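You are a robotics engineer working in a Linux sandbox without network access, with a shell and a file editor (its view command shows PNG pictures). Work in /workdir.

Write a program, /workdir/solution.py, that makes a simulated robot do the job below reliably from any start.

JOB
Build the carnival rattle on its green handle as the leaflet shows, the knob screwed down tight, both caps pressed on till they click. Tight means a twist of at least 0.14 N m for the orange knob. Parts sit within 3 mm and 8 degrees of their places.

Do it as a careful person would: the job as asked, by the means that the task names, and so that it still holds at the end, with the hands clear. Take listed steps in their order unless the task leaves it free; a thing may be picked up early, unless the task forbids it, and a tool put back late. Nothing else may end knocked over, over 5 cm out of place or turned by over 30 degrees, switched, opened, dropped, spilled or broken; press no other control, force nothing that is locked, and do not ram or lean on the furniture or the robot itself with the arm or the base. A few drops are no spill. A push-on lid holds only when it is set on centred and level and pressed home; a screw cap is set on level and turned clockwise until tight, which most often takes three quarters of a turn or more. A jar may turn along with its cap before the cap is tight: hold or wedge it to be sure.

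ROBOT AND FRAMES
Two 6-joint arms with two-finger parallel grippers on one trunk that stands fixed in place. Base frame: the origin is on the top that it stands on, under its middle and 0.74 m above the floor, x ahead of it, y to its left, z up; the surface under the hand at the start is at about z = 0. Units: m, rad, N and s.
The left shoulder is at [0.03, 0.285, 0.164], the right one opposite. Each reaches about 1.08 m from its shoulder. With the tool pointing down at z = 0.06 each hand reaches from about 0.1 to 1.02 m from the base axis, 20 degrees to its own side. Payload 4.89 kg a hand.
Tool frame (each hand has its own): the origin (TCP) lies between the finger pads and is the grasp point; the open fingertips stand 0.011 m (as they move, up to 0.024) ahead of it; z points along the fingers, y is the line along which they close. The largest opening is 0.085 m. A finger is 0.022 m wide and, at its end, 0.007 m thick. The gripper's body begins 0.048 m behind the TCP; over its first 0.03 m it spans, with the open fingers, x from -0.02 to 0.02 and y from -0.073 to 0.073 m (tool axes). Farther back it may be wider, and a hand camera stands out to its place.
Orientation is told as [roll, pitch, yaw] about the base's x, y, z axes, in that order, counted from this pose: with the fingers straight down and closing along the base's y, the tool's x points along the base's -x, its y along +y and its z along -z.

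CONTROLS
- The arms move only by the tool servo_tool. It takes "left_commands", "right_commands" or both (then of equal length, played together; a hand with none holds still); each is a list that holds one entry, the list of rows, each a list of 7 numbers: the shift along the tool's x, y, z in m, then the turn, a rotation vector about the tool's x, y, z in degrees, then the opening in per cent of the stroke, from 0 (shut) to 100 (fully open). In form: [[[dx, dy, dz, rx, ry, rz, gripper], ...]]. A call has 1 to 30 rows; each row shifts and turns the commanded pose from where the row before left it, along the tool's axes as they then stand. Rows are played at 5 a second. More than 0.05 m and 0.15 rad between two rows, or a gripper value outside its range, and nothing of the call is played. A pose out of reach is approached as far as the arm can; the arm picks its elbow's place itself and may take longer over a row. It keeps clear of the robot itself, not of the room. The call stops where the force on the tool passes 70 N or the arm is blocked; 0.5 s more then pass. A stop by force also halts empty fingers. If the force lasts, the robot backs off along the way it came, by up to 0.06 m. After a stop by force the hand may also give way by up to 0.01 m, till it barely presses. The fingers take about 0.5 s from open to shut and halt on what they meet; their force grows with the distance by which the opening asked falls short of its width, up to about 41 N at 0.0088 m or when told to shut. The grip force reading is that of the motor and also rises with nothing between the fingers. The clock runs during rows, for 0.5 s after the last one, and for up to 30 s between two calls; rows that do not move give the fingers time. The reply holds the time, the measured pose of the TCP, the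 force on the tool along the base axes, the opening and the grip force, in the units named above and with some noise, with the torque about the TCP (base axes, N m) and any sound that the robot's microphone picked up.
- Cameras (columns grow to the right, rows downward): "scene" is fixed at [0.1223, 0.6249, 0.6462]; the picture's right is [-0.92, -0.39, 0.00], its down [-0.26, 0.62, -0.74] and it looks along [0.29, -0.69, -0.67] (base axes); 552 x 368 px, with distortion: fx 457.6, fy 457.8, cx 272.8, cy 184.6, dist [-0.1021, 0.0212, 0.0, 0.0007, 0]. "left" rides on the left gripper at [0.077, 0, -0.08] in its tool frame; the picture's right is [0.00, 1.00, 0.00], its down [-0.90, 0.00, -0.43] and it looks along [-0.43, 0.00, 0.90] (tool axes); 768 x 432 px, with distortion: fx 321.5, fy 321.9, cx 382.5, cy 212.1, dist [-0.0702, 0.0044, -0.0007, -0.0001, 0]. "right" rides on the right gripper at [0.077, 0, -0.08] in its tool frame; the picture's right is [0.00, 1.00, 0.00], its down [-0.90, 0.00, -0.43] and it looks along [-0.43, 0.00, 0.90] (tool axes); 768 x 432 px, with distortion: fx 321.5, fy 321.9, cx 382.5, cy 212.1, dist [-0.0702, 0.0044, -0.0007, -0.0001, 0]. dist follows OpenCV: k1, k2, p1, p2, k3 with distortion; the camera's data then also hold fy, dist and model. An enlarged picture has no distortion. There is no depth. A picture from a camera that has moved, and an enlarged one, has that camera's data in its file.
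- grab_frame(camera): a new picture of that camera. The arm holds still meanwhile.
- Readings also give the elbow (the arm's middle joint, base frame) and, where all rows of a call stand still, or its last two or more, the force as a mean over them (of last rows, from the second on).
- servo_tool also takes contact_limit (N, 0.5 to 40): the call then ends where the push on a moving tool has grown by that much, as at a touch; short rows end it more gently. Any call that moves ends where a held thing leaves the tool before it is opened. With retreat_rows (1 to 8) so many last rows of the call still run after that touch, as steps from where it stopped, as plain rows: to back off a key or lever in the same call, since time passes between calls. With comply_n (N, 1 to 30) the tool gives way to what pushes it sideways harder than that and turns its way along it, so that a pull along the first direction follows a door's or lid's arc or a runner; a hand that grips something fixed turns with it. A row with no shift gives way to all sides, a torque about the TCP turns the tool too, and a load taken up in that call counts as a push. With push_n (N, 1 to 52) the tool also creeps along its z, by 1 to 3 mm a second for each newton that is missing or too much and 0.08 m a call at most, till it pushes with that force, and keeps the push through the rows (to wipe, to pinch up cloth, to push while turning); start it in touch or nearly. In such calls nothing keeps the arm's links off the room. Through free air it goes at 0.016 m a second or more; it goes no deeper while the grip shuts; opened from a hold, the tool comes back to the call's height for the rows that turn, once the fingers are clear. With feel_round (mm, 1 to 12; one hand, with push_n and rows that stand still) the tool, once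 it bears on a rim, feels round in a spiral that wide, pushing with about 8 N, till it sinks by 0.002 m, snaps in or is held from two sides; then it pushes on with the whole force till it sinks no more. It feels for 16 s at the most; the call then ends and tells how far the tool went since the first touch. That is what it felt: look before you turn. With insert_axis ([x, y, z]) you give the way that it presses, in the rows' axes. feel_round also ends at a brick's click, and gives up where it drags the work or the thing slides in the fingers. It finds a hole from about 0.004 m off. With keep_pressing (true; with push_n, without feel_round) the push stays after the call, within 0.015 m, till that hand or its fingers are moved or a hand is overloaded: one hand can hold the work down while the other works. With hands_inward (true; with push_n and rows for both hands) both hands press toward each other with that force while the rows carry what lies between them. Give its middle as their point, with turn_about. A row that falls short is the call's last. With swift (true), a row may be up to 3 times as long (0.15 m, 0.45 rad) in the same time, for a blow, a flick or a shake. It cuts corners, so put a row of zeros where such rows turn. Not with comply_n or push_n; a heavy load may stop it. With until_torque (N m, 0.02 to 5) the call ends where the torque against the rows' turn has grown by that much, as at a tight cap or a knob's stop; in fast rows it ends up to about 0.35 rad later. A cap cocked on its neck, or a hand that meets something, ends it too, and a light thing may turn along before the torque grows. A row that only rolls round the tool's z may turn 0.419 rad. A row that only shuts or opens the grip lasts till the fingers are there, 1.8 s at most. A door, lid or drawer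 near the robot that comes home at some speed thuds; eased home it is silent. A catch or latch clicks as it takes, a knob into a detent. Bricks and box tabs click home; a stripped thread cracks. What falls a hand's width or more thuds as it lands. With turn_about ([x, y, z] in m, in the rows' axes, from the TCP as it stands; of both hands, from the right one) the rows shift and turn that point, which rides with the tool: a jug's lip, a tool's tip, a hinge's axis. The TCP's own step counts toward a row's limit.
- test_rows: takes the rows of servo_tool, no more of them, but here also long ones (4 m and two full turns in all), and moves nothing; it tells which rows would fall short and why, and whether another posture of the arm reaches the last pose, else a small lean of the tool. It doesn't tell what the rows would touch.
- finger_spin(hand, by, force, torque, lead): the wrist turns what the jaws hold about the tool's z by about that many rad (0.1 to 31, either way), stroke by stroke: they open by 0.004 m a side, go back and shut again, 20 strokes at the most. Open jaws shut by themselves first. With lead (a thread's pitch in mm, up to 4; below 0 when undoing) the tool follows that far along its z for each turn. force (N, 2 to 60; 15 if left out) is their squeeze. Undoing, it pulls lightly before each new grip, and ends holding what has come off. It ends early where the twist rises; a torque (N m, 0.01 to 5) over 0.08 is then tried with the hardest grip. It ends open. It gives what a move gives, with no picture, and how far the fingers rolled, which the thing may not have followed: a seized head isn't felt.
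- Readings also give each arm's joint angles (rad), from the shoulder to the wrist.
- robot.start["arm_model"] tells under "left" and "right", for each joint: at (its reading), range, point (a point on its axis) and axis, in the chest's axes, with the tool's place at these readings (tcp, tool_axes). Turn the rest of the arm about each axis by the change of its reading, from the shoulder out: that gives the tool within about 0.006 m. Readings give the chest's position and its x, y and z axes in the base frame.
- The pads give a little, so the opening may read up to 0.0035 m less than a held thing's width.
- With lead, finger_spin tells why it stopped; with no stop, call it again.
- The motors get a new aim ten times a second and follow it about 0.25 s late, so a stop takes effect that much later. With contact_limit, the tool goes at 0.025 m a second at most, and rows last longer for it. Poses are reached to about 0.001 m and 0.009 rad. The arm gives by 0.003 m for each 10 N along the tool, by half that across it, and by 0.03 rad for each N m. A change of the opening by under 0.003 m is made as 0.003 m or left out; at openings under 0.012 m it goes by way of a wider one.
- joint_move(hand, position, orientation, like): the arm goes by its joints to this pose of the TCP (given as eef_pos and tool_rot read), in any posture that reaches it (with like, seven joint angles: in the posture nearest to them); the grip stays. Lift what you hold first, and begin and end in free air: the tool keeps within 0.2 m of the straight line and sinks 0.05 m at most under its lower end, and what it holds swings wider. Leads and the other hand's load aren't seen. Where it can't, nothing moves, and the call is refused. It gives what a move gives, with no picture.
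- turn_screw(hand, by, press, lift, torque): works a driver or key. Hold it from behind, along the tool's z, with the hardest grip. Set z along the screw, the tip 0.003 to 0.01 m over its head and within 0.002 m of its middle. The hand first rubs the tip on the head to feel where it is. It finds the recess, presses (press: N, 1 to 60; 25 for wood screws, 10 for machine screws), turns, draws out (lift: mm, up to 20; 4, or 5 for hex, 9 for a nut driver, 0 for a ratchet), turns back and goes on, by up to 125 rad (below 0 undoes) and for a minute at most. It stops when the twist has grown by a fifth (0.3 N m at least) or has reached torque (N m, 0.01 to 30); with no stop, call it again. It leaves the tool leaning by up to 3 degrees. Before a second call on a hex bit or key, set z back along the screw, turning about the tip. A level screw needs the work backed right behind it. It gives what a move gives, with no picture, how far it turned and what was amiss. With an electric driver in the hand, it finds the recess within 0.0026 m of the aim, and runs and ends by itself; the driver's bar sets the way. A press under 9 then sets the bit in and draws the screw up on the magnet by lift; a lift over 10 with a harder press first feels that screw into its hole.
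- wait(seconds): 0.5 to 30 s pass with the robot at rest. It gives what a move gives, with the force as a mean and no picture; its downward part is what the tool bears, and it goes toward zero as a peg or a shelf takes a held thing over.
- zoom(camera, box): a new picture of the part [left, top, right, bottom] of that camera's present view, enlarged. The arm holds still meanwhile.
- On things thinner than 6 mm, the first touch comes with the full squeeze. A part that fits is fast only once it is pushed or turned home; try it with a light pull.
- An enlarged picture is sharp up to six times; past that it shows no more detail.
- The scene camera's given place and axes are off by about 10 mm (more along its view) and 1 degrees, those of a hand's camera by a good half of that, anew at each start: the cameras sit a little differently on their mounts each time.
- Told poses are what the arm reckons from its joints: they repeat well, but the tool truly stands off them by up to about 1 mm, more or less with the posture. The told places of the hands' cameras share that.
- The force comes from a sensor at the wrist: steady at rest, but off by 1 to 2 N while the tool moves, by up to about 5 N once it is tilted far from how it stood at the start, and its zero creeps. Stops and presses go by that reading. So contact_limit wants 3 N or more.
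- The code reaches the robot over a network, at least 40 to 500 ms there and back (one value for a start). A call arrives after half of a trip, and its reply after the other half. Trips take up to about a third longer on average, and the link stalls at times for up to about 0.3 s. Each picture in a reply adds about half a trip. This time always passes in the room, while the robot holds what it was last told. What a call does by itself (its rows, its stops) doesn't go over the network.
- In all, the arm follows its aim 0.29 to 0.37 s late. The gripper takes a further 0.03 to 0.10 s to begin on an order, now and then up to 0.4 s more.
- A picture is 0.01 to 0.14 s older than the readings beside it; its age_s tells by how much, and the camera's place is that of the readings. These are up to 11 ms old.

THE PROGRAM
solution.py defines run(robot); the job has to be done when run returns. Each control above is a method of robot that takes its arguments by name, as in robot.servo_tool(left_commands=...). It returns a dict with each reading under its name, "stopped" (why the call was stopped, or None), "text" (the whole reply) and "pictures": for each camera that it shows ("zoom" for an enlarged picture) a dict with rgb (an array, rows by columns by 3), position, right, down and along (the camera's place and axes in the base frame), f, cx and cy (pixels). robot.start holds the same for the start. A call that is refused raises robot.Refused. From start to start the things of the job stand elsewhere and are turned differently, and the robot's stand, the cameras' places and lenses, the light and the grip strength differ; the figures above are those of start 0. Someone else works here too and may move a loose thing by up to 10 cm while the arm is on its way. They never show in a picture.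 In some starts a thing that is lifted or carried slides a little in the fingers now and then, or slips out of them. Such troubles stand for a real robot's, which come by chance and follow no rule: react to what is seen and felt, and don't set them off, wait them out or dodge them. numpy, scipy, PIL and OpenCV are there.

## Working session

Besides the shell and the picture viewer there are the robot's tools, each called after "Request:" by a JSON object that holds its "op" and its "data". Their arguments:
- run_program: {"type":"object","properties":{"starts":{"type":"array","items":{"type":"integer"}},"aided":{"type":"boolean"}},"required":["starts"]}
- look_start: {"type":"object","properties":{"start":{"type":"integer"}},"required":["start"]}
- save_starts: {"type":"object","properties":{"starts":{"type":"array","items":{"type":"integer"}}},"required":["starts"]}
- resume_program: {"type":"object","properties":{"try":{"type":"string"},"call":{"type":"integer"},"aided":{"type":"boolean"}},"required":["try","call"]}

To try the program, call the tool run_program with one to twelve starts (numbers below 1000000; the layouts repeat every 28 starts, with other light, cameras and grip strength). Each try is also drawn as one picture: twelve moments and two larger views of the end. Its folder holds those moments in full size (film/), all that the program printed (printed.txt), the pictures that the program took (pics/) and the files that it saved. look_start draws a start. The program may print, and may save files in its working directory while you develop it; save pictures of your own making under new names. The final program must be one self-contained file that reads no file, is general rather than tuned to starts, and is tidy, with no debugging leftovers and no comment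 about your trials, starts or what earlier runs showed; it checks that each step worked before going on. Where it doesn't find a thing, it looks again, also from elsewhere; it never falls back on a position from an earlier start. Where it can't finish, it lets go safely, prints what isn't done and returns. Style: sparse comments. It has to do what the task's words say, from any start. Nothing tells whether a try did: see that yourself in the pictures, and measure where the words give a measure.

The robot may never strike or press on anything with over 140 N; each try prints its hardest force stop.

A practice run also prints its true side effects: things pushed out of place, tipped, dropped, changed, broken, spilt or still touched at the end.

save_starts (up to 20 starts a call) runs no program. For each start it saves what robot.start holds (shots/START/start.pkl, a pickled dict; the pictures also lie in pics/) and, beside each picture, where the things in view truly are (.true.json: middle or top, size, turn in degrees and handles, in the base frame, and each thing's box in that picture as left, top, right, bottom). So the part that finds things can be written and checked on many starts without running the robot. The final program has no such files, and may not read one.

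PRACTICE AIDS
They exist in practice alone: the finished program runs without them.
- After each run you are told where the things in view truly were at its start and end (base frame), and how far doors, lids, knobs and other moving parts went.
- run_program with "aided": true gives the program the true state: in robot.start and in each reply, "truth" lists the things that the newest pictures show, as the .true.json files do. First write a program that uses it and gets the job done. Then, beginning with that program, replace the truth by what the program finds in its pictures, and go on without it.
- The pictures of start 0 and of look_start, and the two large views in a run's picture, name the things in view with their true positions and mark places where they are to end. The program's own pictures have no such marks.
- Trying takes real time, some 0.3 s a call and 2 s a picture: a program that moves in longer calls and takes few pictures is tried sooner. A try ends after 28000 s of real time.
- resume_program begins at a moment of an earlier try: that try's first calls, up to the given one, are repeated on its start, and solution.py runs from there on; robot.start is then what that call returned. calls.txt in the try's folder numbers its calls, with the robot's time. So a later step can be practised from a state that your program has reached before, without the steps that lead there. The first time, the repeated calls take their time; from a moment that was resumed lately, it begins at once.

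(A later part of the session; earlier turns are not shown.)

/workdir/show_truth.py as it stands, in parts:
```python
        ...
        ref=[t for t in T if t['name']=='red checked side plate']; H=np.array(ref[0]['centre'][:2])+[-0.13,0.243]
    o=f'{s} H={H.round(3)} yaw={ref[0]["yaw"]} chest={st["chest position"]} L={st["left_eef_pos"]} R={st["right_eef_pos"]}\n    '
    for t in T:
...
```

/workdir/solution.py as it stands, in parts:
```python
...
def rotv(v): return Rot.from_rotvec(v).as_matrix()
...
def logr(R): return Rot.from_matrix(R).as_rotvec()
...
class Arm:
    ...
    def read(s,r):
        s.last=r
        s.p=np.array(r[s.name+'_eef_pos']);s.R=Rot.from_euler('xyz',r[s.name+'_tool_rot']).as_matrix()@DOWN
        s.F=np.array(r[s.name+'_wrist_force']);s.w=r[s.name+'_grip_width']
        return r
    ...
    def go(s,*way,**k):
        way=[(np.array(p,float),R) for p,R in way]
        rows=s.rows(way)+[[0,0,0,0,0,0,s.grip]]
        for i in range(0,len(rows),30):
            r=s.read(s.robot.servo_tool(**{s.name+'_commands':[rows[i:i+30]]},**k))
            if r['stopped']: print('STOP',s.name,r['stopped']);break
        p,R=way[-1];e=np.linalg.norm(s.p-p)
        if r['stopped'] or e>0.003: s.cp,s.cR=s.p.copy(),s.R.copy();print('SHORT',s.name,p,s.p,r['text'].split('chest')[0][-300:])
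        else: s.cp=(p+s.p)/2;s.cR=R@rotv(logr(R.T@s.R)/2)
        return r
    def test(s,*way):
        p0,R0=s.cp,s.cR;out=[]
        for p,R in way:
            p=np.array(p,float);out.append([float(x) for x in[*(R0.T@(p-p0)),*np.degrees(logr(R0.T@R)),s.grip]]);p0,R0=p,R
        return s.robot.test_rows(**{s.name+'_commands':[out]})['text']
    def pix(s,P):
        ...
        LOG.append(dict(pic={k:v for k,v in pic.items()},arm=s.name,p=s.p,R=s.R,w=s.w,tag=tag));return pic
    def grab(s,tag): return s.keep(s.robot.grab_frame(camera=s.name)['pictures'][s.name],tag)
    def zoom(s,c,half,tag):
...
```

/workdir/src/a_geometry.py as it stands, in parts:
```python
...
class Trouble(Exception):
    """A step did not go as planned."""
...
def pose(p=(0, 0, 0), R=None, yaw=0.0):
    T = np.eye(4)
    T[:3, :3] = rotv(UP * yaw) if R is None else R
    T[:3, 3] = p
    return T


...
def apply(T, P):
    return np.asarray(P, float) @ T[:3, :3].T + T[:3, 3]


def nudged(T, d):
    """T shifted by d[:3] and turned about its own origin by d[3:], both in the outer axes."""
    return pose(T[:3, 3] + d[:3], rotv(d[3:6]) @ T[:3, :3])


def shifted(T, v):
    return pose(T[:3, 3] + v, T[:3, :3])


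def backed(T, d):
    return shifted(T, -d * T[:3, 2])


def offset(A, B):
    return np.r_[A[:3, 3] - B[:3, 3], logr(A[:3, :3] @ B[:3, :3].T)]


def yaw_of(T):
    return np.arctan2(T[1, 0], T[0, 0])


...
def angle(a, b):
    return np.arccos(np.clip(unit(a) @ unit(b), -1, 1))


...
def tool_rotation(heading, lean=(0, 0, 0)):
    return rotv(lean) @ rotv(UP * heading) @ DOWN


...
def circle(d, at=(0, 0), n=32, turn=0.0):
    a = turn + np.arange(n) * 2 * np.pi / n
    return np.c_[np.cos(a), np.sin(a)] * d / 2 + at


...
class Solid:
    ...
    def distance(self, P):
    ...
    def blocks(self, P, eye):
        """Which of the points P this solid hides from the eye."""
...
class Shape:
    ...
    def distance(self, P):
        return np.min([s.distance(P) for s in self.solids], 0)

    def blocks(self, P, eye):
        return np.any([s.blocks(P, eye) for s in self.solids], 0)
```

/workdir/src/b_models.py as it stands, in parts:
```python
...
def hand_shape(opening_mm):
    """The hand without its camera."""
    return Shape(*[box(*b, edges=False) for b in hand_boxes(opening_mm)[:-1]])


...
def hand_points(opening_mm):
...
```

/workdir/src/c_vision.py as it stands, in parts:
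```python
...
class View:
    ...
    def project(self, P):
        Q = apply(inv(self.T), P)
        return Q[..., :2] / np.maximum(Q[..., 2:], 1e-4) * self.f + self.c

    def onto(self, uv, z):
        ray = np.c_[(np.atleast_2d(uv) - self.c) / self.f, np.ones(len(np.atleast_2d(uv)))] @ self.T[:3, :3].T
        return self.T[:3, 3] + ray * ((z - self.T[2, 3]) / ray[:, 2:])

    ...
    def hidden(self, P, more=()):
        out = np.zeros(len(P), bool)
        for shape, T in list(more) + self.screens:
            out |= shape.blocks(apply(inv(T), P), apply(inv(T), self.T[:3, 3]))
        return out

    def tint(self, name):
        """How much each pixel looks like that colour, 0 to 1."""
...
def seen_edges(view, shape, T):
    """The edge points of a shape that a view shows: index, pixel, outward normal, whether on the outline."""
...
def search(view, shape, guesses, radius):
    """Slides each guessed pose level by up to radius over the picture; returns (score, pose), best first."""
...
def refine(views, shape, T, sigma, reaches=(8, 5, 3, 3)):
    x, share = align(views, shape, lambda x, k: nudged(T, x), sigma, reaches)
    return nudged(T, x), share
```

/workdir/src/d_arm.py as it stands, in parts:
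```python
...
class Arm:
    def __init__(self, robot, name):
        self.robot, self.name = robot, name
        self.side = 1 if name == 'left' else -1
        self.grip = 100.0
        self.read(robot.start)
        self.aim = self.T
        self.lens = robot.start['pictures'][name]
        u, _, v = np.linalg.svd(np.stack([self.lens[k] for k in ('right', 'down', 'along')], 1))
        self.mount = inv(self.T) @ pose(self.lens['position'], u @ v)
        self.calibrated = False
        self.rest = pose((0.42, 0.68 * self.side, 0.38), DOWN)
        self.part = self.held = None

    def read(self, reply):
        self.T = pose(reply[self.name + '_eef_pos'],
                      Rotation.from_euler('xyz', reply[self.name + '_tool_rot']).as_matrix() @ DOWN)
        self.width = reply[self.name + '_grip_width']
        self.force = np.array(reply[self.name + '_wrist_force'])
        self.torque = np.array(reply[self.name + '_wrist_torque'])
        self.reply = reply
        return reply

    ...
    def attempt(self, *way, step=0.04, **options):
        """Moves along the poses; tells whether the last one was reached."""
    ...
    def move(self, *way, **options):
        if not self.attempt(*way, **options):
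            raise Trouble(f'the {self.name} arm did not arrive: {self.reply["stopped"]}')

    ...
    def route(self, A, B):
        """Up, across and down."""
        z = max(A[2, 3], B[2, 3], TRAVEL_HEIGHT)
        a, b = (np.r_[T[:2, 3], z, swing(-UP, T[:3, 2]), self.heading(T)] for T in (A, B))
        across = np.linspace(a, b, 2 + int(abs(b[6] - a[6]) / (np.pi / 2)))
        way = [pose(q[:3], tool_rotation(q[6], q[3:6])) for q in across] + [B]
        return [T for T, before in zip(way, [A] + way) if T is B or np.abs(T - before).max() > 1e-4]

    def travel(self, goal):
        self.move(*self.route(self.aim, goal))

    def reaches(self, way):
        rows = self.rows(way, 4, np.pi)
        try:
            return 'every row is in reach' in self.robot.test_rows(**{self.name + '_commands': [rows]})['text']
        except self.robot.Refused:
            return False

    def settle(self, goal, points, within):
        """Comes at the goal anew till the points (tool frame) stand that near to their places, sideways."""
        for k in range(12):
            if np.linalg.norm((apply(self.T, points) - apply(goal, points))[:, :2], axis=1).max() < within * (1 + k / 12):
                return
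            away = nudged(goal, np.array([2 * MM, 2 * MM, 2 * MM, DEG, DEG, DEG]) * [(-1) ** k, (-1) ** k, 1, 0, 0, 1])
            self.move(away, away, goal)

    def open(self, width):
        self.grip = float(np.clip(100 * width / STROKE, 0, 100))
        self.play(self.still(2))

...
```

```bash
cd /workdir; cat > src/e_bench.py <<'E'


# ---------------------------------------------------------------- what stands where

# Where the camera goes to look for parts, in the rig frame.
LOOKOUTS = [(0.05, 0.06, 0.40), (0.20, 0.11, 0.38), (-0.12, 0.11, 0.38), (0.06, -0.03, 0.36), (0.06, 0.15, 0.40)]


def corners(centre, half):
    return centre + np.array([[a, b, c] for a in (-1, 1) for b in (-1, 1) for c in (-1, 1)]) * half


def blobs(view, like, z, least, most):
    """Patches of a picture by their area on the level z, largest first: (middle, heading of the long side)."""
    count, labels, stats, _ = cv2.connectedComponentsWithStats((like > 0.5).astype(np.uint8))
    pixel = ((view.T[2, 3] - z) / view.f) ** 2
    found = []
    for k in 1 + np.argsort(-stats[1:, 4]):
        if least < stats[k, 4] * pixel < most:
            P = view.onto(np.argwhere(labels == k)[:, ::-1], z)
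            long = np.linalg.eigh(np.cov(P[:, :2].T))[1][:, 1]
            found.append((P.mean(0), np.arctan2(long[1], long[0])))
    return found


class Bench:
    """Finds the rig and the parts with the hand cameras and keeps track of them."""

    def __init__(self, robot):
        self.robot = robot
        self.left, self.right = Arm(robot, 'left'), Arm(robot, 'right')
        self.arm = None
        self.parts = kit()
        self.blue, self.cog, self.block, self.tongue, self.checked, self.washer, self.knob, *self.caps = self.parts
        self.rig = self.handle = None

    def things(self, *but):
        parts = [(p.shape, p.T) for p in self.parts if p.T is not None and p not in but]
        return [(HOLDERS, self.rig), (RIG, self.rig), (HANDLE, self.handle)] + parts

    def hand(self, T=None):
        arm = self.arm
        T = arm.T if T is None else T
        return [(hand_shape(round(arm.width / MM)), T)] + ([(arm.part.shape, T @ arm.held)] if arm.part else [])

    def picture(self, points=None, *but):
        view = self.arm.view(points)
        view.screens = self.hand() + (self.things(*but) if self.rig is not None else [])
        return view

    def sight(self, T, points, screens):
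        """The share of the points that the camera would see with the tool at T."""
        camera = T @ self.arm.mount
        Q = apply(inv(camera), points)
        seen = np.all(np.abs(Q[:, :2]) < Q[:, 2:] * [1.1, 0.62], 1)
        for shape, S in screens:
            seen &= ~shape.blocks(apply(inv(S), points), apply(inv(S), camera[:3, 3]))
        return seen.mean()

    def use(self, arm):
        if arm is not self.arm:
            other = self.left if arm is self.right else self.right
            other.travel(other.rest)
            self.arm = arm
        if self.rig is None:
            self.find_rig()
        if not arm.calibrated:
            self.calibrate()

    def nearer(self, point):
        return self.left if point[1] > (-0.04 if self.arm is self.left else 0.04) else self.right

    def look_down_from(self, eye, heading=0.0, pitch=22 * DEG):
        R = tool_rotation(heading, rotv(UP * heading) @ Y * pitch)
        self.arm.open(STROKE)
        return self.arm.attempt(*self.arm.route(self.arm.aim, pose(eye - R @ self.arm.mount[:3, 3], R)))

    def find_rig(self):
        for eye in ((0.31, 0.05, 0.43), (0.25, -0.1, 0.43), (0.25, 0.25, 0.43), (0.45, 0.05, 0.46)):
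            self.look_down_from(np.array(eye))
            view = self.picture()
            found = []
            for at, _ in blobs(view, view.tint('green'), 0.09, 1e-4, 3e-3)[:5]:
                guesses = [pose(at * [1, 1, 0], yaw=a * DEG) for a in range(0, 360, 4)]
                found += [refine([view], RIG, T, [0.01, 0.01, 0.01, 0.01, 0.01, 0.05], (4, 3, 3))
                          for _, T in search(view, RIG, guesses, 0.02)[:2]]
            T, share = max(found, key=lambda f: f[1], default=(None, 0))
            if share > 0.6:
                self.rig = self.handle = pose(T[:3, 3] * [1, 1, 0], yaw=yaw_of(T))
                return
        raise Trouble('the stand with the handle was not found')

    def calibrate(self):
        """Finds how the camera sits on this hand, and the rig's place, from pictures of the rig."""
        arm, s = self.arm, self.arm.side
        middle = np.array([0.06, 0, 0.06])
        stations = [((0.03, 0, 0.15), 0, (0, 0)), ((0, 0, 0.15), 90 * s, (0, 0)),
                    ((0.04, 0.03 * s, 0.2), 0, (-20 * s, 10)), ((0.04, 0, 0.15), -45 * s, (0, 25)),
                    ((0, 0, 0.15), -90 * s, (0, 0))]
        shots = []
        arm.open(STROKE)
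        for lift in (0, 0.03):
            for at, heading, lean in stations:
                R = tool_rotation(heading * DEG, np.r_[lean, 0] * DEG)
                arm.attempt(*arm.route(arm.aim, pose(apply(self.rig, middle) + at + UP * lift, R)))
                view = arm.view(apply(self.rig, corners(middle, (0.095, 0.035, 0.05))))
                view.screens = self.hand() + [(HANDLE, self.rig)]
                guesses = [nudged(self.rig, np.r_[0, 0, dz, 0, 0, a * DEG]) for dz in (-0.01, 0, 0.01) for a in (-1.5, 0, 1.5)]
                fits = [refine([view], RIG, T, [0.02] * 3 + [0.04] * 3, (10, 8, 5, 4, 3, 3))
                        for _, T in search(view, RIG, guesses, 0.03)[:3]]
                T, share = max(fits, key=lambda f: f[1], default=(None, 0))
                if share > 0.75:
                    shots.append((arm.T, inv(view.T) @ T @ pose(middle)))
            if len(shots) < 5:
                continue

            def mount(x):
                return arm.mount @ pose(x[:3], rotv(x[3:6]))

            def rig(x):
                return pose(self.rig[:3, 3] * [1, 1, 0] + x[6:9], yaw=yaw_of(self.rig) + x[9])

            def misfit(x):
                apart = [offset(T @ mount(x) @ seen, rig(x) @ pose(middle)) * [1, 1, 1, 0.1, 0.1, 0.1] for T, seen in shots]
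                return np.r_[np.ravel(apart), 0.4 * (x[8] - 0.3 * MM), 0.02 * x[:3], 0.01 * x[3:6]] / MM

            fit = least_squares(misfit, np.zeros(10), x_scale=MM, loss='soft_l1', f_scale=0.3)
            if np.median(np.abs(fit.fun)) < 0.4:
                arm.mount, arm.calibrated = mount(fit.x), True
                self.rig = self.handle = rig(fit.x)
                return
        raise Trouble(f'the {arm.name} camera could not be calibrated')

    def rests(self, part, at, headings):
        """Poses in which the part may lie at a place, each with its uncertainty."""
        local = apply(inv(self.rig), at)
        beyond = np.r_[local[:2] - BOARD.hi[:2], BOARD.lo[:2] - local[:2]]
        edge, out = beyond.max(), np.array([X, Y, -X, -Y])[beyond.argmax()]
        half = -part.shape.lo[2]
        ways = []
        if edge < 5 * MM:
            ways.append((BOARD_TOP + half, 0))
        if edge > part.radius / 2:
            ways.append((half, 0))
        if -5 * MM < edge < 1.2 * part.radius:
            ways += [(BOARD_TOP + half / np.cos(a) - edge * np.tan(a), a) for a in np.array([9, 18, 27, 36]) * DEG]
        loose = 4 * MM if part.home is not None else 0.6 * MM
        return [(self.rig @ pose(np.r_[local[:2], z], rotv(np.cross(UP, out) * lean) @ rotv(UP * a)),
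                 (3 * MM, 8 * DEG) if lean else (loose, 0.3 * DEG))
                for z, lean in ways if z > half - 2 * MM for a in headings]

    def match(self, view, part, guesses, radius):
        """The pose near the guesses that fits the picture best, or None."""
        ranked = sorted(((score, T, doubt) for G, doubt in guesses for score, T in search(view, part.shape, [G], radius)),
                        key=lambda r: -r[0])
        best, best_share = None, 0.6
        for _, T, (height, tilt) in ranked[:6]:
            sigma = [4 * MM, 4 * MM, height, tilt, tilt, 1e-4 if part.turns > 12 else 6 * DEG]
            T, share = refine([view], part.shape, T, sigma, (12, 8, 5, 3, 3))
            if share > best_share and view.hidden(apply(T, part.shape.points)).mean() < 0.6:
                best, best_share = T, share
            if share > 0.9:
                break
        return best

    def hints(self, view, part):
        """Places in a wide picture where the part may be, each with the headings (rig frame) worth trying."""
        if part.colour is None:
            return []
        like = view.tint(part.colour)
        area = np.prod((part.shape.hi - part.shape.lo)[:2])
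        if part is self.checked:
            like = cv2.morphologyEx(like, cv2.MORPH_CLOSE, np.ones((9, 9)))
        found = []
        for at, heading in blobs(view, like, BOARD_TOP + min(0.014, -1.5 * part.shape.lo[2]), 0.15 * area, 3 * area):
            foot = view.onto(view.project(at), BOARD_TOP + 2 * MM)
            local = apply(inv(self.rig), at)
            near = np.all(local[:2] > BOARD.lo[:2] - 0.13) and np.all(local[:2] < BOARD.hi[:2] + [0.08, 0.05])
            if near and not view.hidden(foot)[0]:
                if part.radius > 0.04:
                    headings = heading - yaw_of(self.rig) + np.add.outer([0, 180], [0, -2, 2, -4, 4]).ravel() * DEG
                else:
                    headings = np.arange(0, 360 / part.turns, 15 if part.turns > 12 else 7.5) * DEG
                found.append((at, headings))
        return found[:3]

    def identify(self, part, guesses, radius):
        T = guesses[0][0]
        size = part.shape.corners if part.radius > 0.04 else corners(0, part.radius)
        view = self.picture(np.vstack([corners(P, radius * np.array([1, 1, 0])) for P in apply(T, size)]), part)
        part.T = self.match(view, part, guesses, radius)
        return part.T is not None

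    def scan(self):
        """Looks from one place after another till every part is found."""
        order = sorted(self.parts, key=lambda p: -p.radius)
        for eye in LOOKOUTS:
            if all(p.T is not None for p in order):
                return
            eye = apply(self.rig, eye)
            self.use(self.arm if abs(eye[1]) < 0.15 else self.nearer(eye))
            self.look_down_from(eye)
            wide = self.picture()
            for part in (p for p in order if p.T is None):
                wide.screens = self.hand() + self.things()
                if part.home is not None:
                    home = self.rig @ part.home
                    if self.sight(self.arm.T, apply(home, part.shape.points), self.hand()) > 0.7:
                        self.identify(part, [(home, (0.6 * MM, 0.3 * DEG))], 6 * MM)
                for at, headings in self.hints(wide, part):
                    if part.T is None:
                        self.identify(part, self.rests(part, at, headings), 12 * MM + part.radius / 10)
E
cat > src/f_job.py <<'E'


# ---------------------------------------------------------------- handling

APPROACH = 0.07


class Plan:
    def __init__(self, grasp, width, opening, cost):
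        self.grasp, self.width, self.opening, self.cost = grasp, width, opening, cost
        self.goal = None


class Hands(Bench):
    """Plans grasps that touch nothing else, picks parts up and puts them aside."""

    def room(self, P, things):
        """The least distance of the points from the things, counted up to 8 mm; negative if too low or too far out."""
        Q = apply(inv(self.rig), P)
        reach = max([BOARD.hi[1] + 0.015] + [apply(inv(self.rig) @ p.T, p.shape.corners)[:, 1].max() + 3 * MM
                                             for p in self.parts if p.T is not None])
        leaflet = (Q[:, 2] < 0.28) & (Q[:, 1] > reach + 0.5 * Q[:, 2])
        if leaflet.any() or Q[:, 2].min() < MM or BOARD.distance(Q).min() < MM:
            return -1.0
        gap, P = 8 * MM, P[Q[:, 2] < 0.18]
        for shape, T in things:
            L = apply(inv(T), P)
            L = L[np.all((L > shape.lo - gap) & (L < shape.hi + gap), 1)]
            if len(L):
                gap = min(gap, shape.distance(L).min())
        return gap

    def way_room(self, T, opening, things, load=()):
        """The room of the hand at T and, with its load, on its way out from there."""
        hand = hand_points(round(opening / MM))
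        gap = self.room(apply(T, hand), things)
        out = backed(T, APPROACH)
        for S in [backed(T, 0.02), backed(T, 0.045), out] + [shifted(out, UP * z) for z in (0.035, 0.07)]:
            if gap > 0:
                gap = min(gap, self.room(apply(S, np.vstack([hand, *load])), things))
        return gap

    def grasps(self, part, straight):
        """Tool poses in the part's frame, the straight ones first."""
        tilts = [0] if straight else [0, 15, -15, 30, -30, 45, -45]
        slides = [0] if straight else [0, 5 * MM, -5 * MM]
        up = part.T[2, 2] > 0
        for heading, width, at, depth in part.grips:
            closing = rotv(UP * heading) @ X
            for tilt in np.multiply(tilts, DEG):
                along = rotv(closing * tilt) @ (-UP if up else UP)
                R = np.stack([np.cross(closing, along), closing, along], 1)
                past = (depth - 11 * MM * abs(np.sin(tilt))) / np.cos(tilt)
                for slide in slides:
                    ahead = past - slide * R[2, 0] / R[2, 2]
                    if ahead > 1.5 * MM:
                        G = pose(at + R[:, 0] * slide + along * (ahead - tip(width)), R)
                        yield G, width, 2 * abs(tilt) + 60 * abs(slide) + 10 * abs(abs(at[0]) - abs(part.grips[0][2][0]))

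    def awkward(self, T):
        """A cost for wrist turns far from the middle of the range, and for leaning."""
        turn = abs(self.arm.heading(T) + self.arm.side * np.pi / 4)
        return 0.1 * turn ** 2 + (turn > 140 * DEG) + max(0, angle(T[:3, 2], -UP) - 0.3)

    def picks(self, part, straight, things, most=24):
        """The best ways to take hold of the part where it lies."""
        top = apply(part.T, part.shape.points[::8])
        options = [(cost + self.awkward(part.T @ G), G, width) for G, width, cost in self.grasps(part, straight)]
        plans = []
        for cost, G, width in sorted(options, key=lambda o: o[0]):
            if len(plans) >= most:
                break
            for spare in (5 * MM, 3 * MM):
                load = [apply(inv(G), part.shape.corners)]
                gap = self.way_room(part.T @ G, width + 2 * spare, things, load)
                if gap > 2 * MM:
                    seen = self.sight(backed(part.T @ G, APPROACH), top, things)
                    cost += (8 * MM - gap + 5 * MM - spare) / (8 * MM) + 1 - seen
                    plans.append(Plan(G, width, width + 2 * spare, cost))
                    break
        return plans

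    def plan(self, part, goals, straight):
        """The best grasp with which either arm can bring the part to one of the goals, or None."""
        things = self.things(part)
        first = self.nearer(part.T[:3, 3])
        for arm in (first, self.left if first is self.right else self.right):
            self.use(arm)
            pairs = [(plan.cost + self.awkward(goal @ plan.grasp), plan, goal)
                     for plan in self.picks(part, straight, things) for goal in goals
                     if (goal @ plan.grasp)[2, 2] < -0.6]
            tests = 0
            for _, plan, goal in sorted(pairs, key=lambda p: p[0]):
                pick, put = part.T @ plan.grasp, goal @ plan.grasp
                if self.way_room(shifted(put, 3 * MM * UP), plan.width + 6 * MM, things) < 1.5 * MM:
                    continue
                out, over = backed(pick, APPROACH), shifted(put, UP * APPROACH)
                if arm.reaches(arm.route(arm.aim, out) + [pick, out] + arm.route(out, over) + [put]):
                    plan.goal = goal
                    return plan
                tests += 1
                if tests > 20:
                    break
        return None

    def pick(self, part, plan):
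        arm = self.arm
        arm.open(plan.opening)
        arm.travel(backed(part.T @ plan.grasp, APPROACH))
        if self.sight(arm.T, apply(part.T, part.shape.points), self.hand() + self.things(part)) > 0.5:
            doubt = (0.6 * MM, 0.3 * DEG) if abs(part.T[2, 2]) > 0.999 else (1.5 * MM, 2 * DEG)
            if not self.identify(part, [(part.T, doubt)], 5 * MM):
                raise Trouble(f'the {part.name} is no longer where it was')
        T = part.T @ plan.grasp
        arm.move(backed(T, 0.03))
        arm.settle(backed(T, 0.03), np.zeros((1, 3)), 0.6 * MM)
        if not arm.attempt(T, step=3 * MM, contact_limit=6):
            arm.attempt(backed(T, APPROACH))
            part.T = None
            raise Trouble(f'the fingers met something beside the {part.name}')
        arm.open(0)
        if not -4 * MM < arm.width - plan.width < 2.5 * MM:
            arm.open(plan.opening)
            arm.attempt(backed(T, APPROACH))
            part.T = None
            raise Trouble(f'the fingers did not get the {part.name}')
        arm.part, arm.held, part.T = part, inv(arm.T) @ part.T, None
        arm.move(backed(T, 0.02), step=5 * MM)
        arm.move(backed(T, APPROACH), step=0.02)

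    def measure_hold(self):
        """Sees how the part sits in the fingers."""
        arm, part = self.arm, self.arm.part
        view = arm.view(apply(arm.T @ arm.held, corners((part.shape.lo + part.shape.hi) / 2,
                                                        (part.shape.hi - part.shape.lo) / 2 + 5 * MM)))
        view.screens = self.hand()[:1]
        sigma = [2 * MM, MM, 2 * MM, DEG, 3 * DEG, 1e-4 if part.turns > 12 else 2 * DEG]
        best, best_share = None, 0.55
        for pitch in (0, 4, -4, 9, -9, 15, -15, 22, -22, 30, -30):
            guess = arm.T @ nudged(arm.held, np.r_[0, 0, 0, Y * pitch * DEG])
            for _, T in search(view, part.shape, [guess], 8 * MM if pitch else 3 * MM):
                start = inv(arm.T) @ T
                x, share = align([view], part.shape, lambda x, k: arm.T @ nudged(start, x), sigma, (14, 10, 6, 4, 3, 3))
                if share > best_share:
                    best, best_share = nudged(start, x), share
            if best_share > 0.8:
                break
        if best is None:
            raise Trouble(f'the {part.name} is not seen in the fingers')
        arm.held = best

    def release(self):
        """Lets go and backs out along the fingers."""
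        arm = self.arm
        part, part.T = arm.part, arm.T @ arm.held
        arm.part = None
        arm.open(arm.width + 8 * MM)
        arm.move(backed(arm.aim, 0.02), step=5 * MM)
        arm.move(backed(arm.aim, APPROACH - 0.02))

    def free_spot(self, part, near):
        """A place on the board with room all round, close to the given point."""
        grid = np.stack(np.meshgrid(np.arange(-0.2, 0.31, 0.01), np.arange(-0.03, 0.141, 0.01), [0.0]), -1).reshape(-1, 3)
        grid = grid[np.all(np.minimum(grid - BOARD.lo, BOARD.hi - grid)[:, :2] > part.radius + 0.01, 1)]
        P = apply(self.rig, grid)
        gap = np.full(len(P), 0.045)
        for shape, T in self.things(part) + [(RATTLE_ROOM, self.rig)]:
            for z, wide in ((0.021, 0), (0.017, 0), (0.055, 0.02), (0.1, 0.035)):
                d = shape.distance(apply(inv(T), P + UP * z))
                gap = np.minimum(gap, np.where(d < 0.1, d - part.radius - wide * (shape.hi[2] > 0.05), 1))
        return grid[np.argmax(gap - 0.03 * np.linalg.norm(P - near, axis=1))] + UP * (BOARD_TOP - part.shape.lo[2])

    def put_down(self, goal):
        arm = self.arm
        arm.travel(shifted(goal @ inv(arm.held), UP * 0.05))
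        self.measure_hold()
        T = goal @ inv(arm.held)
        arm.move(shifted(T, UP * 0.008))
        arm.attempt(shifted(T, UP * 0.3 * MM), step=2 * MM, contact_limit=5)
        self.release()

    def set_aside(self, part):
        """Moves a part to a free place, upright, where it can be taken straight from above."""
        spot = self.free_spot(part, part.T[:3, 3])
        goals = [self.rig @ pose(spot, yaw=a * DEG) for a in range(0, 360, 30)]
        plan = self.plan(part, goals, straight=False)
        if plan is None:
            return False
        self.pick(part, plan)
        self.put_down(plan.goal)
        return True


# ---------------------------------------------------------------- building

class Job(Hands):
    def guides(self, part):
        """What the part goes onto."""
        if part is self.tongue:
            return [self.block]
        if part is self.block or part in self.caps:
            return [self.blue]
        return [None, self.blue] if part is self.checked else [None]

    def seat(self, part):
        guide = self.guides(part)[0]
        if guide:
            frame = guide.T @ inv(guide.seat)
            at = apply(frame, part.seat[:3, 3])
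            return pose(at, yaw=yaw_of(frame))
        axis = apply(self.handle, (0, 0, 0.14)) * [1, 1, 0] + UP * self.handle[2, 3]
        yaw = yaw_of(self.handle)
        if part is self.blue or part is self.checked:
            far = apply(self.rig, X * 0.118) if part is self.blue else apply(self.blue.T, (0.062, 0, 0.038))
            yaw = np.arctan2(*(far - axis)[1::-1])
        return pose(axis, yaw=yaw) @ part.seat

    def sight_guides(self, part, T):
        """With the tool turned as at T, looks past the held part at what it goes onto."""
        arm = self.arm
        points = []
        for guide in self.guides(part):
            P = apply(guide.T, guide.shape.points) if guide else apply(self.handle, HANDLE.points)
            points.append(P[P[:, 2] > part.entry - 0.012][::3])
        points = np.vstack(points)
        T = shifted(T, UP * (0.185 - apply(T @ arm.held, part.shape.corners)[:, 2].min()))
        options = [T @ pose((x, y, 0)) for x in (0, -0.03, -0.06) for y in (0, 0.02, -0.02, 0.04, -0.04)]
        arm.travel(max(options, key=lambda S: self.sight(S, points, self.hand(S)) - 2 * np.linalg.norm((S - T)[:3, 3])))
        low = points * [1, 1, 0] + UP * 0.1
        view = arm.view(np.vstack([corners(P, 0.02) for P in np.vstack([points, low])[::5]]))
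        for guide in self.guides(part):
            shape, S = (guide.shape, guide.T) if guide else (HANDLE, self.handle)
            view.screens = self.hand() + [t for t in self.things() if t[0] is not shape]
            sigma = [MM, MM, 0.4 * MM, 0.2 * DEG, 0.2 * DEG, DEG]
            fits = [refine([view], shape, G, sigma, (8, 5, 3, 3)) for G in [S] + [G for _, G in search(view, shape, [S], 3 * MM)]]
            S, share = max(fits, key=lambda f: f[1])
            if share < 0.45:
                raise Trouble(f'the place for the {part.name} is not seen as it should be')
            if guide:
                guide.T = S
            else:
                self.handle = S

    def line_up(self, part, alike):
        """Brings the held part just over its place; returns the tool's pose with the part seated."""
        arm = self.arm
        self.sight_guides(part, self.seat(part) @ alike @ inv(arm.held))
        self.measure_hold()
        T = self.seat(part) @ alike @ inv(arm.held)
        over = shifted(T, UP * (part.entry + 5 * MM - part.seat[2, 3] - part.shape.lo[2]))
        arm.move(shifted(over, UP * 0.015), over)
        ends = np.outer([-0.7, 0.7], X * part.shape.hi[0])
        arm.settle(over, apply(arm.held, ends), 0.25 * MM if part is self.tongue else 0.4 * MM)
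        return T

    def lower(self, z, limit, step=2 * MM):
        """Goes straight down to the height z unless something is met; returns how far it is short."""
        arm = self.arm
        arm.attempt(shifted(arm.aim, UP * (z - arm.aim[2, 3])), step=step, contact_limit=limit)
        return arm.T[2, 3] - z

    def slip_on(self, part, T):
        spare = 1.2 * MM if part is self.washer else 0.3 * MM
        if self.lower(T[2, 3] + spare, 10) > 1.5 * MM:
            raise Trouble(f'the {part.name} did not go on')
        self.release()

    def confirm(self, part):
        view = self.picture(apply(part.T, corners(0, part.shape.hi + 8 * MM)), part)
        T, share = refine([view], part.shape, part.T, [MM, MM, 2 * MM, DEG, DEG, DEG], (12, 8, 5, 3, 3))
        print(part.name, 'confirm', round(share, 2), offset(T, self.seat(part))[:3] / MM)
        part.T, part.fitted = T, True

    def fit(self, part):
        seat = self.seat(part)
        for _ in range(2):
            plan = self.plan(part, [seat @ A for A in part.alike], straight=True)
            if plan or not self.set_aside(part):
                break
        if plan is None:
            raise Trouble(f'the {part.name} cannot be taken')
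        self.pick(part, plan)
        T = self.line_up(part, inv(seat) @ plan.goal)
        if part is self.knob:
            raise Trouble('knob')
        self.slip_on(part, T)
        self.confirm(part)

    def clear_site(self):
        """Sets aside the parts that the growing rattle would shut in."""
        for k, part in enumerate(self.parts):
            things = self.things(*self.parts[:k + 1]) + [(RATTLE_ROOM, self.rig)]
            if part.T is not None and min([p.cost for p in self.picks(part, True, things, 8)], default=9) > 1.2:
                self.set_aside(part)

    def build(self):
        self.use(self.left)
        self.scan()
        self.clear_site()
        for part in self.parts:
            self.scan()
            self.fit(part)


def run(robot):
    try:
        Job(robot).build()
    except Trouble as why:
        print('Not done:', why)
E
cat > dev/debug.py <<'E'


# ---- development only
import pickle, os, time, traceback
np.set_printoptions(suppress=True, linewidth=200, precision=2)
_LOG = open('log.txt', 'w')
_STATE = dict(n=0, t=0.0, pic=0, job=None)
def _log(*a):
    print(f'[{_STATE["n"]} {_STATE["t"]:.0f}s]', *a, file=_LOG); _LOG.flush()
_print = print
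def print(*a, **k):
    if k: return _print(*a, **k)
    _log('PRINT', *a); _print(f'[{_STATE["n"]}]', *a)
class _Spy:
    def __init__(s, robot): s._r = robot; s.start = robot.start; s.Refused = robot.Refused
    def __getattr__(s, name):
        f = getattr(s._r, name)
        def call(**k):
            _STATE['n'] += 1
            r = f(**k)
            _STATE['t'] = r.get('time_s', _STATE['t'])
            if name == 'test_rows':
                if 'every row' not in r['text']: _log('test_rows', r['text'][:160].replace('\n', ' '))
            elif name not in ('zoom', 'grab_frame'):
                h = k.get('hand') or ('left' if 'left_commands' in k else 'right' if 'right_commands' in k else _STATE['job'].arm.name)
                extra = [l for l in r['text'].split('\n') if not l.startswith(('left', 'right', 'time_s', 'chest'))]
                opts = {a: b for a, b in k.items() if 'commands' not in a}
                _log(' ', name[:5], h[0], len(k.get(h + '_commands', [[]])[0]), opts or '', 'p', np.array(r[h + '_eef_pos']) * 1e3, 'r', np.degrees(r[h + '_tool_rot']).round(1),
                     'F', np.array(r[h + '_wrist_force']), 'M', np.array(r[h + '_wrist_torque']), 'w', r[h + '_grip_width'], r['stopped'] or '', ' | '.join(extra)[:400])
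            return r
        return call
_views = []
_align = align
def align(views, shape, place, sigma, reaches=(10, 6, 4, 3), x=None):
    x, share = _align(views, shape, place, sigma, reaches, x)
    v = views[0]
    v.fits = getattr(v, 'fits', {})
    if share >= v.fits.get(id(shape), (0, 0, -1))[2]: v.fits[id(shape)] = (shape, place(x, 0), share)
    return x, share
def _flush():
    while _views:
        n, tag, v = _views.pop(0)
        im = np.clip(v.rgb * 1.25, 0, 255).astype(np.uint8); txt = f'{n} {tag}'
        for shape, T, share in getattr(v, 'fits', {}).values():
            txt += f' {share:.2f}'
            i, uv, _, rim = seen_edges(v, shape, T)
            for (a, b), r in zip(uv, rim): cv2.circle(im, (int(a * 16), int(b * 16)), 14, (0, 255, 0) if r else (0, 255, 255), -1, cv2.LINE_AA, 4)
            J = _STATE['job']
            _log('   fit', n, tag, round(share, 2), len(i), (apply(inv(J.rig), T[:3, 3]) * 1e3, np.degrees(logr(inv(J.rig) @ T))) if J.rig is not None else '')
        cv2.putText(im, txt, (5, 18), 0, 0.6, (255, 255, 0), 2)
        cv2.imwrite(f'v{n:04d}.jpg', im[..., ::-1], [1, 85])
        _VIEWS[n] = dict(tag=tag, T=v.T, f=v.f, c=v.c, tool=v.tool, w=v.w, state=v.state)
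_VIEWS = {}
def _snapshot(J):
    return dict(rig=J.rig, handle=J.handle, arm=J.arm and J.arm.name,
                parts=[{k: v for k, v in p.__dict__.items() if k in ('T', 'fitted')} for p in J.parts],
                arms=[dict(aim=a.aim, grip=a.grip, mount=a.mount, calibrated=a.calibrated, held=a.held, part=a.part and J.parts.index(a.part),
                           lens=dict({k: v for k, v in a.lens.items() if k != 'rgb'}, shape=a.lens['rgb'].shape)) for a in (J.left, J.right)])
_view = Arm.view
def _spy_view(self, points=None):
    _flush()
    v = _view(self, points)
    v.tool, v.w, v.state = self.T, self.width, _snapshot(_STATE['job'])
    _views.append((_STATE['n'], '/'.join(_STACK[-2:]), v))
    return v
Arm.view = _spy_view
_STACK, _SNAPS = [], {}
def _trace(cls, name):
    f = getattr(cls, name)
    def g(self, *a, **k):
        _flush()
        tag = name + ''.join(':' + x.name for x in a if hasattr(x, 'name'))
        _STACK.append(tag); _log('>' * len(_STACK), tag); _SNAPS[_STATE['n']] = _snapshot(self)
        try:
            r = f(self, *a, **k)
            _flush()
            if isinstance(r, Plan): _log('plan', self.arm.name, 'cost', round(r.cost, 2), 'pick', round(self.arm.heading(a[0].T @ r.grasp) / DEG), 'lean', round(angle((a[0].T @ r.grasp)[:3, 2], -UP) / DEG), 'put', round(self.arm.heading(r.goal @ r.grasp) / DEG), 'open', r.opening - r.width)
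            if name == 'measure_hold': _log('held', self.arm.held[:3, 3] * 1e3, 'axis', np.degrees(self.arm.held[:2, 2]))
            if name == 'calibrate': _log('mount', self.arm.mount[:3, 3] * 1e3, 'rig', self.rig[:3, 3] * 1e3, yaw_of(self.rig) / DEG)
            return r
        except Trouble as e:
            if not hasattr(e, 'seen'): e.seen = 1; _log('TROUBLE', e)
            raise
        finally: _STACK.pop()
    setattr(cls, name, g)
for _n in ('find_rig calibrate scan identify plan pick measure_hold release put_down set_aside sight_guides line_up slip_on confirm fit clear_site '
           'screw_on press_on recover slot_in finish').split():
    if hasattr(Job, _n): _trace(Job, _n)
_init = Job.__init__
def _spy_init(self, robot):
    _STATE['job'] = self
    S = globals().get('RESUME')
    if S:
        robot.start = dict(robot.start, pictures={n: dict(a['lens'], rgb=np.zeros(a['lens']['shape'])) for n, a in zip(('left', 'right'), S['arms'])})
    _init(self, robot)
    if S:
        _STATE['n'] = S['n']
        self.rig, self.handle, self.arm = S['rig'], S['handle'], S['arm'] and getattr(self, S['arm'])
        for p, d in zip(self.parts, S['parts']): p.__dict__.update(d)
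        for a, d in zip((self.left, self.right), S['arms']):
            a.__dict__.update({k: v for k, v in d.items() if k != 'lens'}); a.part = None if d['part'] is None else self.parts[d['part']]
Job.__init__ = _spy_init
_run = run
def run(robot):
    t = time.process_time()
    try:
        globals().get('experiment', _run)(_Spy(robot))
    except Exception:
        print(traceback.format_exc()[-900:])
    _flush(); _SNAPS[_STATE['n']] = _snapshot(_STATE['job'])
    pickle.dump(dict(views=_VIEWS, snaps=_SNAPS), open('debug.pkl', 'wb'))
    print('end', round(_STATE['t']), 's, cpu', round(time.process_time() - t))
E
cat > dev/build.py <<'E'
import sys,glob,pickle,base64,argparse
a=argparse.ArgumentParser();a.add_argument('--final',action='store_true');a.add_argument('--resume',nargs=2);a.add_argument('--exp');a=a.parse_args()
s=''.join(open(f).read() for f in sorted(glob.glob('/workdir/src/*.py')))
if not a.final:
    s+=open('/workdir/dev/debug.py').read()
    if a.resume:
        S=pickle.load(open(f'/workdir/runs/{a.resume[0]}/debug.pkl','rb'))['snaps'][int(a.resume[1])];S['n']=int(a.resume[1])
        s+=f'import base64\nRESUME = pickle.loads(base64.b64decode({base64.b64encode(pickle.dumps(S))!r}))\n'
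    if a.exp: s+=open(a.exp).read()
open('/workdir/solution.py','w').write(s);compile(s,'solution.py','exec');print(len(s.split('\n')),'lines')
E
cat > dev/lib.py <<'E'
import pickle,glob,sys,os,json,time
for _f in sorted(glob.glob('/workdir/src/*.py')): exec(compile(open(_f).read(),_f,'exec'))
np.set_printoptions(suppress=True,linewidth=200,precision=2)
def overlay(view,items,scale=1):
    im=np.clip(view.rgb*1.3,0,255).astype(np.uint8)
    if scale!=1: im=cv2.resize(im,None,fx=scale,fy=scale,interpolation=cv2.INTER_CUBIC)
    for shape,T in items:
        i,uv,n,rim=seen_edges(view,shape,T)
        for (u,v),r in zip((uv+.5)*scale-.5,rim): cv2.circle(im,(int(u*16),int(v*16)),14,(0,255,0) if r else (0,255,255),-1,cv2.LINE_AA,4)
    return im
def save(ims,cols=2,out='/tmp/m.png'):
    ims=list(ims)
    H=max(i.shape[0] for i in ims);W=max(i.shape[1] for i in ims)
    ims=[np.pad(i,((0,H-i.shape[0]),(0,W-i.shape[1]),(0,0))) for i in ims]
    while len(ims)%cols: ims.append(ims[0]*0)
    cv2.imwrite(out,np.vstack([np.hstack(ims[i:i+cols]) for i in range(0,len(ims),cols)])[...,::-1])
class FakeRobot:
    class Refused(Exception): pass
    def __init__(s,n=0): s.start=pickle.load(open(f'/workdir/shots/{n}/start.pkl','rb'))
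E
python3 dev/build.py; cat show_truth.py
```

```text
1248 lines
import json,sys,glob,pickle
import numpy as np
def load(s):
    d={}
    for c in ['scene','left','right']:
        t=json.load(open(f'shots/{s}/pics/000_{c}.true.json'))
        for th in t['things']:
            d[(th['name'],tuple(th['centre']))]=th
    return list(d.values())
if __name__=='__main__':
  names=set()
  for s in sys.argv[1:]:
    T=load(s)
    st=pickle.load(open(f'shots/{s}/start.pkl','rb'))
    ref=[t for t in T if t['name']=='thin wooden tongue']
    if ref: H=np.array(ref[0]['centre'][:2])+[-0.13,0.055]
    else:
        ref=[t for t in T if t['name']=='red checked side plate']; H=np.array(ref[0]['centre'][:2])+[-0.13,0.243]
    o=f'{s} H={H.round(3)} yaw={ref[0]["yaw"]} chest={st["chest position"]} L={st["left_eef_pos"]} R={st["right_eef_pos"]}\n    '
    for t in T:
        names.add(t['name'])
        if t['name'] in('yellow cog','purple slotted block','orange knob','pink cap','rattle leaflet'):
            o+=f" {t['name'].split()[-1]}({t['centre'][0]-H[0]:.3f},{t['centre'][1]-H[1]:.3f},z{t['centre'][2]},y{t['yaw']:.0f}{',TILT%d'%t['tilt'] if t['tilt'] else ''})"
    print(o)
  print(names)
```

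```bash
cd /workdir; cat > dev/plan1.py <<'E'
exec(open('/workdir/dev/lib.py').read())
sys.path.insert(0,'/workdir');from show_truth import load
NAMES=dict(zip(['blue side plate','yellow cog','purple slotted block','thin wooden tongue','red checked side plate','white washer','orange knob'],range(7)))
def world(n):
    J=Job(FakeRobot(n));T=load(n);ref=[t for t in T if t['name']=='thin wooden tongue']
    H=np.array(ref[0]['centre'][:2])+[-0.13,0.055] if ref else np.array([t for t in T if t['name']=='red checked side plate'][0]['centre'][:2])+[-0.13,0.243]
    J.rig=J.handle=pose([*H,0],yaw=-np.pi/2);k=7
    for t in T:
        if t['name']=='pink cap': p=J.parts[k];k+=1
        elif t['name'] in NAMES: p=J.parts[NAMES[t['name']]]
        else: continue
        ax=Y if abs(t['centre'][0]-H[0]-.19)<.01 else -X
        p.T=pose(t['centre'],rotv(ax*t['tilt']*DEG)@rotv(UP*t['yaw']*DEG))
    for p in J.parts:
        if p.home is not None: p.T=J.rig@p.home
    J.use=lambda a:setattr(J,'arm',a);J.arm=J.left
    for a in(J.left,J.right): a.reaches=lambda w:True
    return J
if __name__=='__main__':
  for n in map(int,sys.argv[1:]):
    J=world(n);out=[];t=time.time()
    def desc(p,plan): return f'{J.arm.name[0]}{J.arm.heading(p.T@plan.grasp)/DEG:.0f}/{angle((p.T@plan.grasp)[:3,2],-UP)/DEG:.0f} c{plan.cost:.1f}' if plan else 'NONE'
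    def pick(p,plan): out.append(f'ASIDE {p.name} {desc(p,plan)} to {apply(inv(J.rig),plan.goal[:3,3])[:2]*1e3}');J.cur=p
    J.pick=pick;J.put_down=lambda g:setattr(J.cur,'T',g)
    sa=J.set_aside
    def sa2(p):
        r=sa(p)
        if not r: out.append('CANNOT ASIDE '+p.name)
        return r
    J.set_aside=sa2
    J.clear_site()
    for p in J.parts:
        if p.T is None: continue
        seat=J.seat(p);plan=J.plan(p,[seat@A for A in p.alike],True)
        if plan is None or plan.cost>.9: out.append(f'{p.name} {desc(p,plan)}')
        p.T=plan.goal if plan else seat
    print(n,f'{time.time()-t:.0f}s',' | '.join(out))
E
python3 dev/plan1.py $(seq 0 13) > /tmp/a.txt 2>&1 & python3 dev/plan1.py $(seq 14 27) > /tmp/b.txt 2>&1; wait; cat /tmp/a.txt /tmp/b.txt
```

```text
0 3s ASIDE cog r93/0 c0.4 to [240.   0.] | ASIDE second cap r-19/0 c0.2 to [-110.   50.]
1 4s ASIDE cog l1/0 c0.1 to [240.   0.] | ASIDE knob l-67/0 c0.3 to [300.  50.] | CANNOT ASIDE first cap | ASIDE second cap r134/0 c0.4 to [300. -30.] | first cap NONE
2 3s ASIDE block r0/11 c0.6 to [300.  40.] | ASIDE knob r7/15 c0.9 to [-200.   50.] | ASIDE first cap l-131/0 c0.8 to [-100.   60.]
3 3s CANNOT ASIDE knob | ASIDE first cap l-34/0 c0.4 to [-170.  -30.] | knob NONE
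4 3s ASIDE knob l-55/0 c0.0 to [-120.   50.] | ASIDE first cap r31/0 c0.0 to [230.  10.] | ASIDE second cap r84/0 c1.7 to [280. -20.]
5 3s ASIDE cog l-150/15 c0.9 to [-120.   40.] | ASIDE knob r11/0 c0.0 to [240.  10.] | ASIDE first cap r46/0 c0.0 to [290. -30.]
Traceback (most recent call last):
  File "/workdir/dev/plan1.py", line 34, in <module>
    seat=J.seat(p);plan=J.plan(p,[seat@A for A in p.alike],True)
  File "/workdir/src/f_job.py", line 208, in seat
    frame = guide.T @ inv(guide.seat)
            ~~~~~~~~^~~~~~~~~~~~~~~~~
ValueError: matmul: Input operand 0 does not have enough dimensions (has 0, gufunc core with signature (n?,k),(k,m?)->(n?,m?) requires 1)
14 4s ASIDE cog l-72/15 c0.5 to [-120.   40.] | CANNOT ASIDE first cap | ASIDE second cap r61/0 c0.0 to [230. -20.] | first cap NONE
15 2s ASIDE knob r85/0 c0.3 to [260.  50.]
16 4s ASIDE cog l-125/0 c0.2 to [-130.    0.] | ASIDE knob l94/0 c0.6 to [240.  10.] | CANNOT ASIDE first cap | ASIDE second cap r111/0 c0.2 to [290.  50.] | first cap NONE
17 2s ASIDE cog r87/0 c0.1 to [270.  50.] | ASIDE first cap r46/0 c0.0 to [-110.   50.]
18 4s ASIDE cog l-62/0 c0.0 to [-130.  -20.] | ASIDE knob r60/0 c0.0 to [240.   0.] | ASIDE first cap l-15/0 c0.0 to [-110.   50.] | ASIDE second cap r94/0 c1.4 to [280.  50.]
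19 2s ASIDE cog l-163/0 c0.4 to [240.   0.] | ASIDE knob r33/0 c0.0 to [300.  50.]
20 2s ASIDE cog l-154/0 c0.7 to [-120.   40.] | ASIDE knob r58/0 c0.0 to [240.  10.]
21 4s ASIDE cog l-70/15 c0.5 to [-130.    0.] | ASIDE knob r-39/0 c0.5 to [240.  10.] | ASIDE first cap r57/0 c0.0 to [-100.   60.] | ASIDE second cap r72/0 c0.9 to [300. -20.]
22 2s ASIDE knob r5/0 c0.3 to [280. -30.]
23 4s ASIDE cog r37/0 c0.0 to [240. -30.] | ASIDE knob l-130/0 c0.3 to [-120.   50.] | CANNOT ASIDE first cap | first cap NONE
24 2s ASIDE cog r49/15 c0.5 to [-120.   40.]
25 3s ASIDE cog l-68/0 c0.0 to [-120.   40.] | CANNOT ASIDE first cap | first cap NONE
26 2s ASIDE first cap r176/0 c0.5 to [230.  10.]
27 3s ASIDE cog r93/0 c0.3 to [260.  40.] | ASIDE knob r16/15 c0.8 to [-120.   50.] | ASIDE first cap r100/0 c0.7 to [290. -20.]
```

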